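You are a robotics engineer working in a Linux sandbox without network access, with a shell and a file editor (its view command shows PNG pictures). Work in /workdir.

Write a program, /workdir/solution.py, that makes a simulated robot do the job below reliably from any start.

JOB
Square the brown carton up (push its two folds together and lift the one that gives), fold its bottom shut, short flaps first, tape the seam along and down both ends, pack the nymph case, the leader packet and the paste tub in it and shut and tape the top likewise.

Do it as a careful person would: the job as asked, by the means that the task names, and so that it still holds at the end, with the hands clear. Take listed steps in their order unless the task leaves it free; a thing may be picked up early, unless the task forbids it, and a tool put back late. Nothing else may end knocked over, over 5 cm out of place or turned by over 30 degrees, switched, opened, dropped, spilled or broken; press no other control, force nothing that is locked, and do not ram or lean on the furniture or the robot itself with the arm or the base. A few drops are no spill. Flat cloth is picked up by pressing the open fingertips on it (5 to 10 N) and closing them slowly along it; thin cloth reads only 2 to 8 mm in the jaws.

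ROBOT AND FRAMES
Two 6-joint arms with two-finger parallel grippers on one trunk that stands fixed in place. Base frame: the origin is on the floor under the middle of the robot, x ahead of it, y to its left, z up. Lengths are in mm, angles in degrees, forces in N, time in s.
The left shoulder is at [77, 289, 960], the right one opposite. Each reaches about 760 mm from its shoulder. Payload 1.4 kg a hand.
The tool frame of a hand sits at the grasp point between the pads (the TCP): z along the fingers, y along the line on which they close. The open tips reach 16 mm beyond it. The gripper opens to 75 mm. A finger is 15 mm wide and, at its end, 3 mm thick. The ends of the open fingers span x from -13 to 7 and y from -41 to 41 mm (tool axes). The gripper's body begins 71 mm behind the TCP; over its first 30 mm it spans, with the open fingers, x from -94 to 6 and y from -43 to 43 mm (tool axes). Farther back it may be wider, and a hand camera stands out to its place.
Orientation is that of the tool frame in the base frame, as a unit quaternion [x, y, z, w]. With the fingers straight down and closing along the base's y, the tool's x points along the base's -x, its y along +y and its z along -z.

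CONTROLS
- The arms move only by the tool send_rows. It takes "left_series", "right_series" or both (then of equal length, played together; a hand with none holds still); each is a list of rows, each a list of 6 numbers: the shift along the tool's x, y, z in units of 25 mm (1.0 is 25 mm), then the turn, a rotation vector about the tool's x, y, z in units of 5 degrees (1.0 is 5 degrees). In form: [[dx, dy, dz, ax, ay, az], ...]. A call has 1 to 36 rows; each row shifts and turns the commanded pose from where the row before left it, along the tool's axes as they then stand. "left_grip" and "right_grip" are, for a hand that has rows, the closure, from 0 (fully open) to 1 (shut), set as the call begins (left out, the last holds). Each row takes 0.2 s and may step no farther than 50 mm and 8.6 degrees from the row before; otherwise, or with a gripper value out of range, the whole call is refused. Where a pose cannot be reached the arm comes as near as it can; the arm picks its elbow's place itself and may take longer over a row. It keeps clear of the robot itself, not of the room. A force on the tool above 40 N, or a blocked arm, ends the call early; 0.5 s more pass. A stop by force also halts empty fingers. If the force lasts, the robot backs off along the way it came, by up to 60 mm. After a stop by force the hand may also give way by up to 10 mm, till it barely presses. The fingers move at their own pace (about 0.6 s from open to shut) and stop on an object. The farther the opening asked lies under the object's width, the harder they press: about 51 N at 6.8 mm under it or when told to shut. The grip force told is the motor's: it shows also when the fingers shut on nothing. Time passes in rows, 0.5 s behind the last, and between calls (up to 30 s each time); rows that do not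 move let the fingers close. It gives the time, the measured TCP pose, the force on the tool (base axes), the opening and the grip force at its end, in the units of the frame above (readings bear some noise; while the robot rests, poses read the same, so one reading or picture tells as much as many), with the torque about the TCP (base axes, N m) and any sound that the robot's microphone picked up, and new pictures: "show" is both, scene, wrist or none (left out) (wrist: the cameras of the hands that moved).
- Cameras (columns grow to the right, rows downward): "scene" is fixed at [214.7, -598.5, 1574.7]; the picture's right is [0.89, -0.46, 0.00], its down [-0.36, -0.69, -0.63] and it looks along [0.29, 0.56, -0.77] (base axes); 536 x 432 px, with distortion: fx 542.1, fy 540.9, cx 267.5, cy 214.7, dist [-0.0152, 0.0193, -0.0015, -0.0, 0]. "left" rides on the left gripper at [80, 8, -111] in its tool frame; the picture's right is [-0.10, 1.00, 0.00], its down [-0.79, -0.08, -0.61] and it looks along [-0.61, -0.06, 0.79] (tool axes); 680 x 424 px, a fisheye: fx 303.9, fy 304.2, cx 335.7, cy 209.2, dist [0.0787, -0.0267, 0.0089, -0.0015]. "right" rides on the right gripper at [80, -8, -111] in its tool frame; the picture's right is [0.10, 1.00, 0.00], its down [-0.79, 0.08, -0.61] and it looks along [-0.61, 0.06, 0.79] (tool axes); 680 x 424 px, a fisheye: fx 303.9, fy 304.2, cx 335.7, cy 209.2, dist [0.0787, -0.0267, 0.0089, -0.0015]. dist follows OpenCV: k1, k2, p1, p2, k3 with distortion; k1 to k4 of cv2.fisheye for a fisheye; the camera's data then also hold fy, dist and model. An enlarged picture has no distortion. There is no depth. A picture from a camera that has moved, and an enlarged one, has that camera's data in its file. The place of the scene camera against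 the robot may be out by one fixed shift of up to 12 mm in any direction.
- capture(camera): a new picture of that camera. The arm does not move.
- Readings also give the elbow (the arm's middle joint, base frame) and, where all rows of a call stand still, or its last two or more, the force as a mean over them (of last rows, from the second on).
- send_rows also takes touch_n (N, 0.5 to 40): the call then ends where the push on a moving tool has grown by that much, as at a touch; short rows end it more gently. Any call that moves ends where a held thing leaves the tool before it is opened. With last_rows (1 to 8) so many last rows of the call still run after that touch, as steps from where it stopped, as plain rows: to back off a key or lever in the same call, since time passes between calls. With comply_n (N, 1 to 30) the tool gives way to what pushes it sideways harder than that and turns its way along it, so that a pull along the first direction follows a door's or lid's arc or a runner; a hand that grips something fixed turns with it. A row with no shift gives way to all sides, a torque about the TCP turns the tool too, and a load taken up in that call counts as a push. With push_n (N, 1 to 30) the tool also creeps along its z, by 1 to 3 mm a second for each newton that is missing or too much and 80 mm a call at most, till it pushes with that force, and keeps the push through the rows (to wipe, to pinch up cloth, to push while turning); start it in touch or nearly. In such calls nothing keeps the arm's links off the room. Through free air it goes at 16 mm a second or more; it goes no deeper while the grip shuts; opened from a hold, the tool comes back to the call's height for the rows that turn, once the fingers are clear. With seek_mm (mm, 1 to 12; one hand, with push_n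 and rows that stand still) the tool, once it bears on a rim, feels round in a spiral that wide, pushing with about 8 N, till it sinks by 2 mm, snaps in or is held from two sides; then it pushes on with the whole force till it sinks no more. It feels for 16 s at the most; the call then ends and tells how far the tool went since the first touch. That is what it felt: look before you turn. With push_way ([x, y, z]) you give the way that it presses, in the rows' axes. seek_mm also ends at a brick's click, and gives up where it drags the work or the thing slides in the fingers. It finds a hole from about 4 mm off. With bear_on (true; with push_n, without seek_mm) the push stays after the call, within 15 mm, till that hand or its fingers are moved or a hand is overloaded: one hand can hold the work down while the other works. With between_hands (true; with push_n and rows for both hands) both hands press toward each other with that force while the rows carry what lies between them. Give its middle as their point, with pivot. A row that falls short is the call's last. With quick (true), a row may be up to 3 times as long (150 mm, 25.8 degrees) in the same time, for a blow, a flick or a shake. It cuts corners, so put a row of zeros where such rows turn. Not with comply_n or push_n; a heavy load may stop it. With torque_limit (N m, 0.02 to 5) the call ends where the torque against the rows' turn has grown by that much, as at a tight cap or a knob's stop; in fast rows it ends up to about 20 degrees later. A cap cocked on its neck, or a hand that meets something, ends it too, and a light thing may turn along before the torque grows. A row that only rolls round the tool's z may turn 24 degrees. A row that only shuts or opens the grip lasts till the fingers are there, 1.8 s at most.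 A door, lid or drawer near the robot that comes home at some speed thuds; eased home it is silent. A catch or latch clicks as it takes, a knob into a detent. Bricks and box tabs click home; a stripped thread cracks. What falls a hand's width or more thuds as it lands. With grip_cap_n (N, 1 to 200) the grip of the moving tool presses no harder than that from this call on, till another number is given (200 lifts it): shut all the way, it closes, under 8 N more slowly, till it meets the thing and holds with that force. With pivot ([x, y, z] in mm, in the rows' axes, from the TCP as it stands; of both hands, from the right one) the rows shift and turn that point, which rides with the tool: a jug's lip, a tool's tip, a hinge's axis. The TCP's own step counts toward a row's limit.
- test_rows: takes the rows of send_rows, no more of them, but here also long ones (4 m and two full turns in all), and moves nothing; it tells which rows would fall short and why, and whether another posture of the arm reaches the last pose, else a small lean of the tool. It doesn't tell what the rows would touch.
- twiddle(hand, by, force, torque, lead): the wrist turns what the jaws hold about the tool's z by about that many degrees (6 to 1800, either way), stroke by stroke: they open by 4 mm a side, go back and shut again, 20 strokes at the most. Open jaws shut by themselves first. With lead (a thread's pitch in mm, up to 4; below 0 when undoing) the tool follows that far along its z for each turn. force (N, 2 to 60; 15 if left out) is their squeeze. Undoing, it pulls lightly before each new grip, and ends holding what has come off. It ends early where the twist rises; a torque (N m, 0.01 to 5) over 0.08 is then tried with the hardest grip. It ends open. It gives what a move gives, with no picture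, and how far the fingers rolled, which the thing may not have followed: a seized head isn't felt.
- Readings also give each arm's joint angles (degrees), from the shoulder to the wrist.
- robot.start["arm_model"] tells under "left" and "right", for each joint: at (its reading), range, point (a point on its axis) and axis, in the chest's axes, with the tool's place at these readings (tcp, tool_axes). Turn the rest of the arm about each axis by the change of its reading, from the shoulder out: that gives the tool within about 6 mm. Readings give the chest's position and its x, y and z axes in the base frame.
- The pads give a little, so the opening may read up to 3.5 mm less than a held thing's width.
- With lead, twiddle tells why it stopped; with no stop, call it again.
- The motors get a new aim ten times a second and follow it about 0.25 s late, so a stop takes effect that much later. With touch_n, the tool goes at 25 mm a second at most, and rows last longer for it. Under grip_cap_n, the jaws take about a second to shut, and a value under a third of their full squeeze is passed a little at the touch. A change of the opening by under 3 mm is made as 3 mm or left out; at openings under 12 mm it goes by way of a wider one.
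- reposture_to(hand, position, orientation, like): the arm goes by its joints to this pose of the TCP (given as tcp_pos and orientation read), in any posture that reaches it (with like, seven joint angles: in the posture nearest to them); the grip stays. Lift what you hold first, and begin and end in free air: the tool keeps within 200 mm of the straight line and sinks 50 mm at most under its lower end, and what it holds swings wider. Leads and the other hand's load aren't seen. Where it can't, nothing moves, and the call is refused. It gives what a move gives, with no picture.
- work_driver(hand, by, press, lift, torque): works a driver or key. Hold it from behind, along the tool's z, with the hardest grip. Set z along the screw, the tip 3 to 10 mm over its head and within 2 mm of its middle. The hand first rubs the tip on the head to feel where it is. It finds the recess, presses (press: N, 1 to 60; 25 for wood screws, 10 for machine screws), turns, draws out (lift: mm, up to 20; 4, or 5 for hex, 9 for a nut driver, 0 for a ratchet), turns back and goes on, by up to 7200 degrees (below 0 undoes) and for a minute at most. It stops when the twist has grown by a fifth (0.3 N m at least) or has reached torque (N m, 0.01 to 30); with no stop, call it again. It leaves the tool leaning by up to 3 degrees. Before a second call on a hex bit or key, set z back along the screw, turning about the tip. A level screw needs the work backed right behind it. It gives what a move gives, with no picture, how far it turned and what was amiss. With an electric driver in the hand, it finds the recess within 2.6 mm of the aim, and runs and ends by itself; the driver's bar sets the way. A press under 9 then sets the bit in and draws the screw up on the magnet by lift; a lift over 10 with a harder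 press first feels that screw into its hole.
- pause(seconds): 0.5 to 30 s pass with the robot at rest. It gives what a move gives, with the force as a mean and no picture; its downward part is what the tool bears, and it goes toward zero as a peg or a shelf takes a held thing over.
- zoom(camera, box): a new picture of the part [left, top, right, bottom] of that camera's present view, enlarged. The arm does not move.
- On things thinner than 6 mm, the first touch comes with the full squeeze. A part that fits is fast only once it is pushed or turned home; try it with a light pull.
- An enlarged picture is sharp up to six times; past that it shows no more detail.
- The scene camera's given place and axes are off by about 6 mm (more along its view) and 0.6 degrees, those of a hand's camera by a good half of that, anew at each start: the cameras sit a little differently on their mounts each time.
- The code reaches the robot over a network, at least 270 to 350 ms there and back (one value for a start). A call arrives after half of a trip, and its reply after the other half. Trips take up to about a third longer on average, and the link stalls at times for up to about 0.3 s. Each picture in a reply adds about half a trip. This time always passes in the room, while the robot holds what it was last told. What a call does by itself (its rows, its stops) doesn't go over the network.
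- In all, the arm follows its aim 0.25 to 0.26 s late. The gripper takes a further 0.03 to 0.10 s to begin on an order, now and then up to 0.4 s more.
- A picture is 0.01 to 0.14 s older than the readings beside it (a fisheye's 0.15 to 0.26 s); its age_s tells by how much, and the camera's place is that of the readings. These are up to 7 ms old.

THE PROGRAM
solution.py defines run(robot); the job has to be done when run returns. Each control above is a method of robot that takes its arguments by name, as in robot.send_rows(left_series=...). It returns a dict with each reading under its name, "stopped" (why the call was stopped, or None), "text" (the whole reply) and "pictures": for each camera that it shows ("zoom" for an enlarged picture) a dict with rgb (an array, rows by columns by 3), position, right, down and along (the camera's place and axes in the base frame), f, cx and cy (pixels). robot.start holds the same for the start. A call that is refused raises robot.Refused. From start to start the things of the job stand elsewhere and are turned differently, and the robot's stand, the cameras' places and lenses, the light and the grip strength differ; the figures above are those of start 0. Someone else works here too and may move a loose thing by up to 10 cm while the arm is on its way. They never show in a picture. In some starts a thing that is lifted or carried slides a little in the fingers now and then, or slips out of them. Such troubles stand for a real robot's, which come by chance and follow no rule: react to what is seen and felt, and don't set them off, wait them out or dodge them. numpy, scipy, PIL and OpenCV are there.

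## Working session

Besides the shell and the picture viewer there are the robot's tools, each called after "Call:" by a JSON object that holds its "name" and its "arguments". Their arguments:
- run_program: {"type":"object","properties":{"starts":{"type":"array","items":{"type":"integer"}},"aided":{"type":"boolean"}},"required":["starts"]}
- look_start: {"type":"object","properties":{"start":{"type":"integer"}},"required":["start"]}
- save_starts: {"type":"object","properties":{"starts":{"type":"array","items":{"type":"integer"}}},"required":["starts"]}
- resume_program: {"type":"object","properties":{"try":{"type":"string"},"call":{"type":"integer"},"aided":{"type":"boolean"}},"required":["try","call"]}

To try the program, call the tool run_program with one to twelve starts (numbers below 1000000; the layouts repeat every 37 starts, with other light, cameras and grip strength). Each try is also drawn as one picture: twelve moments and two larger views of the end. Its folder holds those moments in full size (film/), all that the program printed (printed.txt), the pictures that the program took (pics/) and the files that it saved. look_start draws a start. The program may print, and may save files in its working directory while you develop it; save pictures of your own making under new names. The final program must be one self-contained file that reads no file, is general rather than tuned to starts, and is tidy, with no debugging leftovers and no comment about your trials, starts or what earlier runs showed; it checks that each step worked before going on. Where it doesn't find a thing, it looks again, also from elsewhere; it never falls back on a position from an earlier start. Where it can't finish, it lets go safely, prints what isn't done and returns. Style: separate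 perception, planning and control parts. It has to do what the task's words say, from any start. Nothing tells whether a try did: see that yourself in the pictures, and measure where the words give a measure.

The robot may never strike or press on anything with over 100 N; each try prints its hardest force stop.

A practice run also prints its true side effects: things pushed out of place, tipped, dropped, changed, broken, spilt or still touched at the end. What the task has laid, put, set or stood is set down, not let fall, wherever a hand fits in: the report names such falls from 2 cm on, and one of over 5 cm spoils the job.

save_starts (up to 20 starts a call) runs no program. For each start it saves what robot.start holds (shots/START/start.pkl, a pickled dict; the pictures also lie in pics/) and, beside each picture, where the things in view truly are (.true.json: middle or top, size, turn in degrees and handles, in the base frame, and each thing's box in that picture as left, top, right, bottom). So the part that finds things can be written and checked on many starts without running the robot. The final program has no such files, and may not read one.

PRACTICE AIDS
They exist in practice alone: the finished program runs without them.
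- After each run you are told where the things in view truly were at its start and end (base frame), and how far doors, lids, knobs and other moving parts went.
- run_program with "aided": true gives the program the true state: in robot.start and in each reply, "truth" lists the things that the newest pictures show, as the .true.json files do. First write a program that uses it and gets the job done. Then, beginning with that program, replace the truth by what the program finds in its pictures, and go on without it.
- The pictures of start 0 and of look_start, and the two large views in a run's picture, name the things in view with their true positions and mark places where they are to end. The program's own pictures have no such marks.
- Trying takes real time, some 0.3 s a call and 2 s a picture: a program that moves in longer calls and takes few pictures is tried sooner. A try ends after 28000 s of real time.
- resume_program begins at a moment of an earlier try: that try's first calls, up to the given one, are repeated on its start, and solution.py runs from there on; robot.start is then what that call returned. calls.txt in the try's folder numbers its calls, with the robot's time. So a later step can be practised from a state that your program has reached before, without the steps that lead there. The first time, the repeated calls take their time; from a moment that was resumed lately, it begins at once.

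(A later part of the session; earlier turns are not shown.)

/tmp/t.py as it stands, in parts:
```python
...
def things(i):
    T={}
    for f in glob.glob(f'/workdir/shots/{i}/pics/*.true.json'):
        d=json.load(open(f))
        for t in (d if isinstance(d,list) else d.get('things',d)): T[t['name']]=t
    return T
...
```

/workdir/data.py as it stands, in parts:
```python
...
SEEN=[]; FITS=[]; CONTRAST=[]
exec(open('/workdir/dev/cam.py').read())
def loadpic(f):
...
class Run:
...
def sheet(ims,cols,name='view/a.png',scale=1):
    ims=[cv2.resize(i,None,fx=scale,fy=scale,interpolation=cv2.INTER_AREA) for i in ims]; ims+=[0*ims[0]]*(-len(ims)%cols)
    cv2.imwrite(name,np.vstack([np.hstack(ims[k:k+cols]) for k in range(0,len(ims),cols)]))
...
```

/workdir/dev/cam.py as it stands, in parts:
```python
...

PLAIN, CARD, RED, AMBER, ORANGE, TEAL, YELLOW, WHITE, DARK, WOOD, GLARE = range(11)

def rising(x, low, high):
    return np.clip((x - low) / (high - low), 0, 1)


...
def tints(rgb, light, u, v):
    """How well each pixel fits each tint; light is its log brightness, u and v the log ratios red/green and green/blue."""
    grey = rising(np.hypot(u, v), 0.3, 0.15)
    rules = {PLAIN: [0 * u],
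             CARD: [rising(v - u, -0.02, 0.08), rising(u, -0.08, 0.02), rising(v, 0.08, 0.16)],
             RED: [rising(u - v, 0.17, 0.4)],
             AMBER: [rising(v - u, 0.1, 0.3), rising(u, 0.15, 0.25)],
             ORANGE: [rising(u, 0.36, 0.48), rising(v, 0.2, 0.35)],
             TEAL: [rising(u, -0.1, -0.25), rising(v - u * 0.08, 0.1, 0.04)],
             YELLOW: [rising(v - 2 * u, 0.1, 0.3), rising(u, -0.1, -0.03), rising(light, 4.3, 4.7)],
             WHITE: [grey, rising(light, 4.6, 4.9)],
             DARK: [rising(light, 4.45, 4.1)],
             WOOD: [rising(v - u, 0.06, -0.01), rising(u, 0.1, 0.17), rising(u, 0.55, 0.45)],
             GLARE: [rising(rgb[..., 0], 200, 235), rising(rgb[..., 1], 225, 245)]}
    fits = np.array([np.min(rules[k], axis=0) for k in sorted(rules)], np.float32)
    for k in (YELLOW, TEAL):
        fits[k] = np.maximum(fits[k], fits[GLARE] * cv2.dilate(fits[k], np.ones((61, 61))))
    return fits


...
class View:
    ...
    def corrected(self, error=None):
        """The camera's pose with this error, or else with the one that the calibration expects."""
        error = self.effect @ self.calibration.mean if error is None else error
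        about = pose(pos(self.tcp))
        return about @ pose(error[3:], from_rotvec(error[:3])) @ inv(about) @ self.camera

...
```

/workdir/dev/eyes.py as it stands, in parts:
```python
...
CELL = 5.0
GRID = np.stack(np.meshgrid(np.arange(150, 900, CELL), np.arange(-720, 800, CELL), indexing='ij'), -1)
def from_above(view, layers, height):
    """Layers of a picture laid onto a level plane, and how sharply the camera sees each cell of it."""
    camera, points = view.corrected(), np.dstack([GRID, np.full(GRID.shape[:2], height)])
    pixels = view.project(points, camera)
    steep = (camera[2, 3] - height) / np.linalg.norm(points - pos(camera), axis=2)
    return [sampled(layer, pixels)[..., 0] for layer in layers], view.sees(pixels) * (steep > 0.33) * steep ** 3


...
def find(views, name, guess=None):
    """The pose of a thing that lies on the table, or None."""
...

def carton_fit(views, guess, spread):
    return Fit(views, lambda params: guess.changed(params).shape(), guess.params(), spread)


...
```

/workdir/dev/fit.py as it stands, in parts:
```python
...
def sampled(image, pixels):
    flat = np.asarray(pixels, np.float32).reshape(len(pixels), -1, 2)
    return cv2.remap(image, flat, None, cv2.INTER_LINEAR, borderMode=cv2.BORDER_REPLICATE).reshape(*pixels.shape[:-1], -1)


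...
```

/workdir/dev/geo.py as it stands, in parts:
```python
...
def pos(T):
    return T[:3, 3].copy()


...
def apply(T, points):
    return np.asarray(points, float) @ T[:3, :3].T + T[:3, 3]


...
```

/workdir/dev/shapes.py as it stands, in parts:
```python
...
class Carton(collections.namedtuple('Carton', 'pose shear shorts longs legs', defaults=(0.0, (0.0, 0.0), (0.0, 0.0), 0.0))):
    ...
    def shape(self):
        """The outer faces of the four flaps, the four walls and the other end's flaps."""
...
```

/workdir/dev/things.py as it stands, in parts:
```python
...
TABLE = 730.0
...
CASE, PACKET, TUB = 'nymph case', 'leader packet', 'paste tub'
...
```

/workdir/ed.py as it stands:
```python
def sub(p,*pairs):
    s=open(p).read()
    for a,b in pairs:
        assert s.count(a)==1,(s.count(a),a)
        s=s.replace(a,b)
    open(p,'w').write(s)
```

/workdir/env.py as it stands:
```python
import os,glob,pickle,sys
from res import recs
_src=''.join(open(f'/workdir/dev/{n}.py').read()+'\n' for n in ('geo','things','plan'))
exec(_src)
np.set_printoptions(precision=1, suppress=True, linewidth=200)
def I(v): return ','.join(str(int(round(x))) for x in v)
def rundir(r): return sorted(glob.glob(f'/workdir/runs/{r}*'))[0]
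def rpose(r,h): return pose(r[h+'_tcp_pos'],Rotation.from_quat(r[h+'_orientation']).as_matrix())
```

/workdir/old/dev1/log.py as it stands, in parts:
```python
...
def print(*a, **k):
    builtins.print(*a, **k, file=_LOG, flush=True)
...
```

View /workdir/view/a.png

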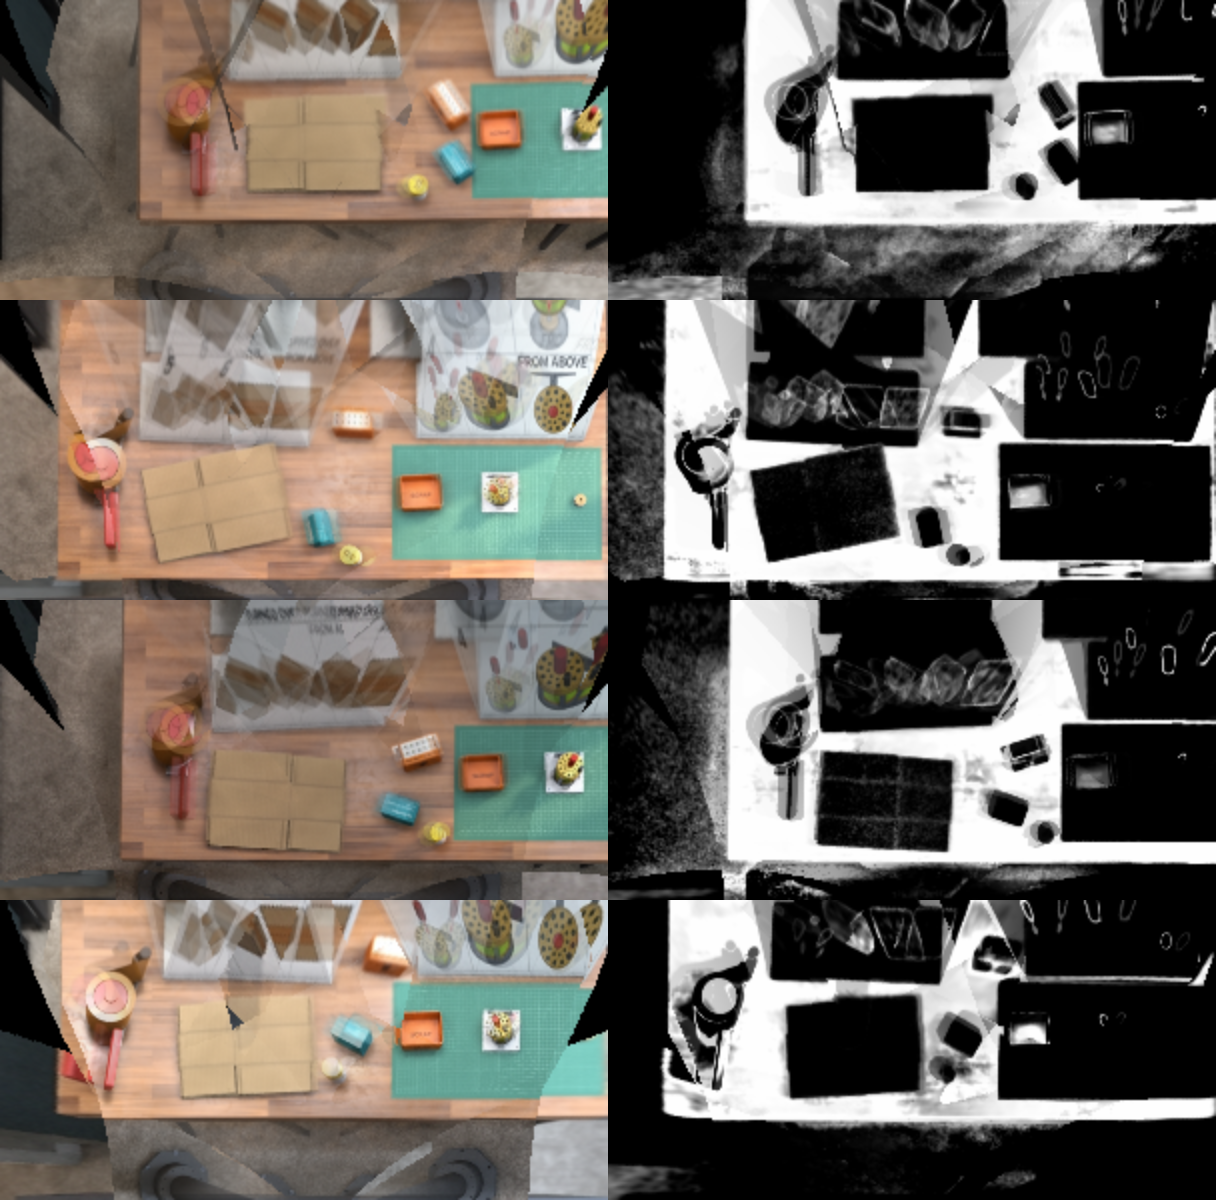

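```bash
cd /workdir && export OMP_NUM_THREADS=1 && python3 - <<'E'
from ed import sub
sub('dev/cam.py',("DARK, WOOD, GLARE = range(11)","DARK, BARE, GLARE = range(11)"),
("             WOOD: [rising(v - u, 0.06, -0.01), rising(u, 0.1, 0.17), rising(u, 0.55, 0.45)],\n","             BARE: [np.maximum(wood, rising(u, -0.15, -0.3))],\n"),
("    rules = {PLAIN","    wood = np.min([rising(v - u, 0.06, -0.01), rising(u, 0.1, 0.17), rising(u, 0.5, 0.42)], axis=0)\n    rules = {PLAIN"))
sub('dev/eyes.py',("def carton_fit(views",'''def shadowed(view, things):
    """The cells of the table that these things, given by name and pose, hide from a view."""
    hidden, eye = np.zeros(GRID.shape[:2], np.uint8), pos(view.corrected())
    for name, T in things.items():
        rays = apply(T, LOOKS[name][0]).reshape(-1, 3) - eye
        cells = ((eye + rays * (TABLE - eye[2]) / rays[:, 2:])[:, :2] - GRID[0, 0]) / CELL
        cv2.fillConvexPoly(hidden, cv2.convexHull(np.rint(cells[:, ::-1]).astype(np.int32)), 1)
    return cv2.dilate(hidden, np.ones((5, 5))) > 0


class Ground:
    """The table without the loose things: its near edge, the foot of what stands behind, and its bare parts."""

    def __init__(self, views, loose):
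        bare, steps, weight = 0.0, 0.0, 1e-3
        for view in views:
            warmth = view.colour[..., 0] + 2.5 * view.colour[..., 2] - view.colour[..., 1]
            (tint, glare, warmth), sharp = from_above(view, (view.tints[BARE], view.tints[GLARE], warmth), TABLE)
            hidden = shadowed(view, loose)
            trust = sharp * np.where(hidden, 0.04, 1 - 0.95 * glare)
            bare, weight = bare + trust * np.where(hidden, 1, tint), weight + trust
            whole = cv2.erode(np.float32(sharp * ~hidden), np.ones((5, 1)))
            steps = steps + whole * np.clip(np.roll(warmth, -1, 0) - np.roll(warmth, 1, 0), -0.5, 0.5)
        xs, ys = GRID[:, 0, 0], GRID[0, :, 1]
        steps = steps[:, np.abs(ys) < 400].sum(1) / weight[:, np.abs(ys) < 400].sum(1)
        self.edge = xs[np.argmax(steps * (xs > 195) * (xs < 450))]
        free = cv2.medianBlur(np.uint8(bare / weight > 0.5), 5) * (GRID[..., 0] > self.edge)
        _, parts, sizes, _ = cv2.connectedComponentsWithStats(cv2.morphologyEx(free, cv2.MORPH_OPEN, np.ones((3, 3))))
        free = np.uint8(parts == 1 + np.argmax(sizes[1:, cv2.CC_STAT_AREA]))
        behind = (free == 0) & (GRID[..., 0] > self.edge + 200) | (GRID[..., 0] == xs[-1])
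        self.back = np.percentile(xs[behind.argmax(0)][(ys > -100) & (ys < 350)], 30)
        self.clearance = CELL * (cv2.distanceTransform(free, cv2.DIST_L2, 5) - cv2.distanceTransform(1 - free, cv2.DIST_L2, 5))

    def room(self, points):
        """How far these points all lie from what is not bare table."""
        return float(sampled(self.clearance, (points - GRID[0, 0])[:, ::-1] / CELL).min())


def carton_fit(views'''))
E
cat > t13.py <<'E'
from data import *
import multiprocessing as mp
def work(n):
    R=Run(n)
    c=[c for c in R.calls if c[0]=='Ground'][0]
    vs=[R.view(i) for i in c[1]]
    loose={name:find(vs,name) for name in (FLAT,GUN,CASE,PACKET,TUB)}
    G=Ground(vs,{k:v for k,v in loose.items() if v is not None})
    T={}
    for v in vs: T.update(v.truth)
    acc=0; W=0
    for v in vs:
        maps,sharp=from_above(v,[v.rgb[...,k].astype(np.float32) for k in range(3)],TABLE)
        acc=acc+np.dstack(maps)*sharp[...,None]**2; W=W+sharp**2
    m=acc/(W[...,None]+1e-9); m[G.clearance<0]*=(0.5,0.5,1.0); m[G.clearance<0]+=(0,0,60)
    for x in (G.edge,G.back): m[int((x-150)/5),::3]=255
    a=m[::-1,::-1,2::-1].clip(0,255).astype(np.uint8)
    return cv2.resize(a,None,fx=1.5,fy=1.5),f"{n} edge {G.edge} ({T['scrap tray']['centre'][0]-185}) back {G.back} ({T['carton leaflet']['centre'][0]-120}) {[k for k,v in loose.items() if v is None]}"
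if __name__=='__main__':
    with mp.Pool(2) as p: r=p.map(work,sys.argv[1:],1)
    print('\n'.join(x[1] for x in r)); sheet([x[0] for x in r],2)
E
python3 t13.py 079_start0 079_start3 079_start17 079_start18 075_start34 076_start3 075_start17 076_start18
```

```text
multiprocessing.pool.RemoteTraceback: 
"""
Traceback (most recent call last):
  File "/workdir/t13.py", line 18, in work
    return cv2.resize(a,None,fx=1.5,fy=1.5),f"{n} edge {G.edge} ({T['scrap tray']['centre'][0]-185}) back {G.back} ({T['carton leaflet']['centre'][0]-120}) {[k for k,v in loose.items() if v is None]}"
                                                                                                                     ~^^^^^^^^^^^^^^^^^^
KeyError: 'carton leaflet'
"""

The above exception was the direct cause of the following exception:

Traceback (most recent call last):
  File "/workdir/t13.py", line 20, in <module>
    with mp.Pool(2) as p: r=p.map(work,sys.argv[1:],1)
                            ~~~~~^^^^^^^^^^^^^^^^^^^^^
KeyError: 'carton leaflet'
```

View /workdir/view/a.png

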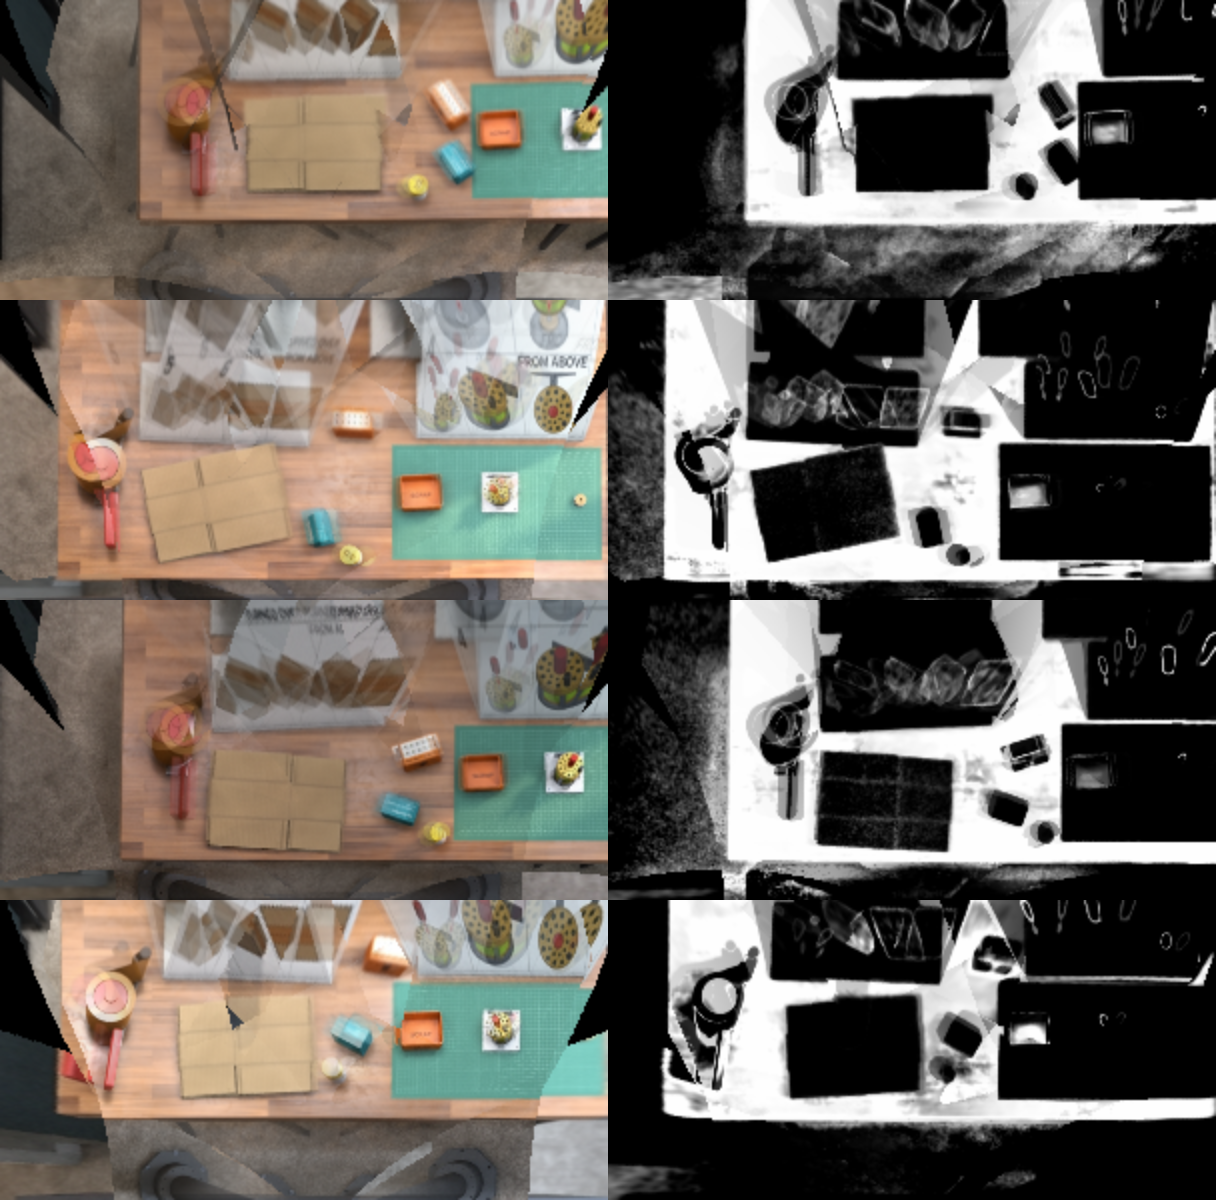

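```bash
cd /workdir && export OMP_NUM_THREADS=1 && sed -i "s/T\['carton leaflet'\]\['centre'\]\[0\]/T.get('carton leaflet',dict(centre=[120]))['centre'][0]/" t13.py && python3 t13.py 079_start0 079_start3 079_start17 079_start18 075_start34 076_start3 075_start17 076_start18
```

```text
079_start0 edge 345.0 (375.0) back 700.0 (0) []
079_start3 edge 200.0 (225.0) back 540.0 (0) []
079_start17 edge 245.0 (275.0) back 572.0 (0) []
079_start18 edge 245.0 (275.0) back 600.0 (0) []
075_start34 edge 350.0 (375.0) back 695.0 (0) ['nymph case', 'paste tub']
076_start3 edge 200.0 (225.0) back 537.0 (511.0) []
075_start17 edge 245.0 (275.0) back 575.0 (0) []
076_start18 edge 245.0 (275.0) back 600.0 (0) []
```

View /workdir/view/a.png

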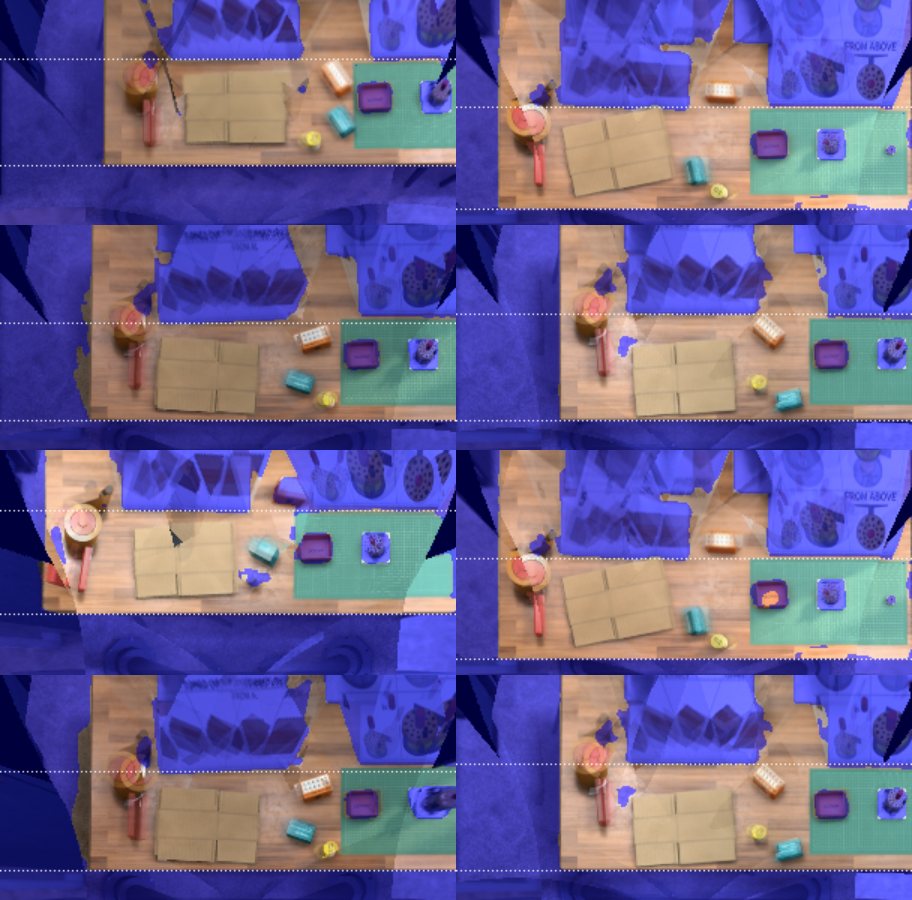

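```bash
cd /workdir && cat t11.py; cat t9.py | head -40
```

```text
from data import *
CAL=pickle.load(open('cal.pkl','rb'))
def rollers(n):
    R=Run(n)
    for j,(fn,ids,args,res,step) in enumerate(R.calls):
        if fn=='find_roller' and res is not None:
            v=R.view(ids[0]); T=Carton(*args[0]); yield R,v,T,args[1],res
if __name__=='__main__':
  ims=[]
  for k,(R,v,T,guess,res) in enumerate(rollers('079_start3')):
    if k>=10: break
    f=carton_fit([v],T,(.5,.5,.2,1,2,2,2,2)).search(0,10,[0]).refine()
    U=v.poses['left']@inv(TAPING_GRASP); U[:3,3]=apply(T.pose,res)
    im=np.clip(v.rgb[:,:,::-1]*1.3,0,255).astype(np.uint8)
    for z,c in ((25,(0,255,0)),(-25,(255,0,0))):
        for a in range(0,360,30): cv2.circle(im,tuple(v.project(apply(U,(12*cos(a),12*sin(a),z)),f.camera(0)).round().astype(int)),1,c,-1)
    ims.append(im[:280,:520]); print(I(res),I(apply(inv(U),pos(v.camera))))
  sheet(ims,3)
# replay all finders, report the carton fits
from data import *
import multiprocessing as mp
NAME={'find_flat':FLAT,'find_gun':GUN}
def replay(n,noise=0):
    R=Run(n); cache={}; rng=np.random.default_rng(1)
    for j,(fn,ids,args,res,step) in enumerate(R.calls):
        if fn in('Ground','find_roller'): continue
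        vs=[cache.get(i) or R.view(i) for i in ids]; cache=dict(zip(ids,vs))
        if fn!='fit_carton':
            find(vs,NAME.get(fn) or args[0],res); continue
        G=Carton(*args[0])
        if noise and not args[1]: G=G.changed(G.params()+noise*rng.normal(size=8)*(10,10,4,3,8,8,8,8))
        t=time.time(); K=follow_carton(vs[0],G)[0] if args[1] else fit_carton(vs,G); t=time.time()-t
        yield j,ids,step,G,args[1],K,None if res is None else Carton(*res),t
def work(n):
    out=[]
    for j,ids,step,G,steady,K,T,t in replay(n,float(os.environ.get('NOISE',0))):
        s=f'{n} {j} {step} {ids[0]}+{len(ids)} {"st" if steady else "--"} t{t:.1f} '
        if T is not None: s+=f'true sh{T.shear:.0f} S{I(T.shorts)} L{I(T.longs)} '
        if K is None: s+='NONE'
        elif T is not None:
            d=pos(K.pose)-pos(T.pose); dy=rotvec(K.pose@inv(T.pose)); df=K.params()[3:]-T.params()[3:]
            if min(T.longs)>75: df[1:3]=0
            s+=f'err {I(d[:2])} {dy[2]:.0f} f {I(df)}'+(' BAD' if np.hypot(*d[:2])>12 or abs(dy[2])>5 or np.abs(df).max()>9 else '')
        s+=' | '+' '.join(f'[{f.score:.0f} {f.share:.2f} {f.filled():.2f}]' for f in FITS)
        out.append(s)
        if 'BAD' in s or 'NONE' in s:
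            f=FITS[-1]; cv2.imwrite(f'view/bad/{n}_{j}.png',np.hstack([draw(f,k) for k in (0,len(f.views)-1)]))
    return out
if __name__=='__main__':
    os.system('rm -rf view/bad; mkdir -p view/bad')
    with mp.Pool(2) as p: print('\n'.join(sum(p.map(work,sys.argv[1:],1),[])))
```

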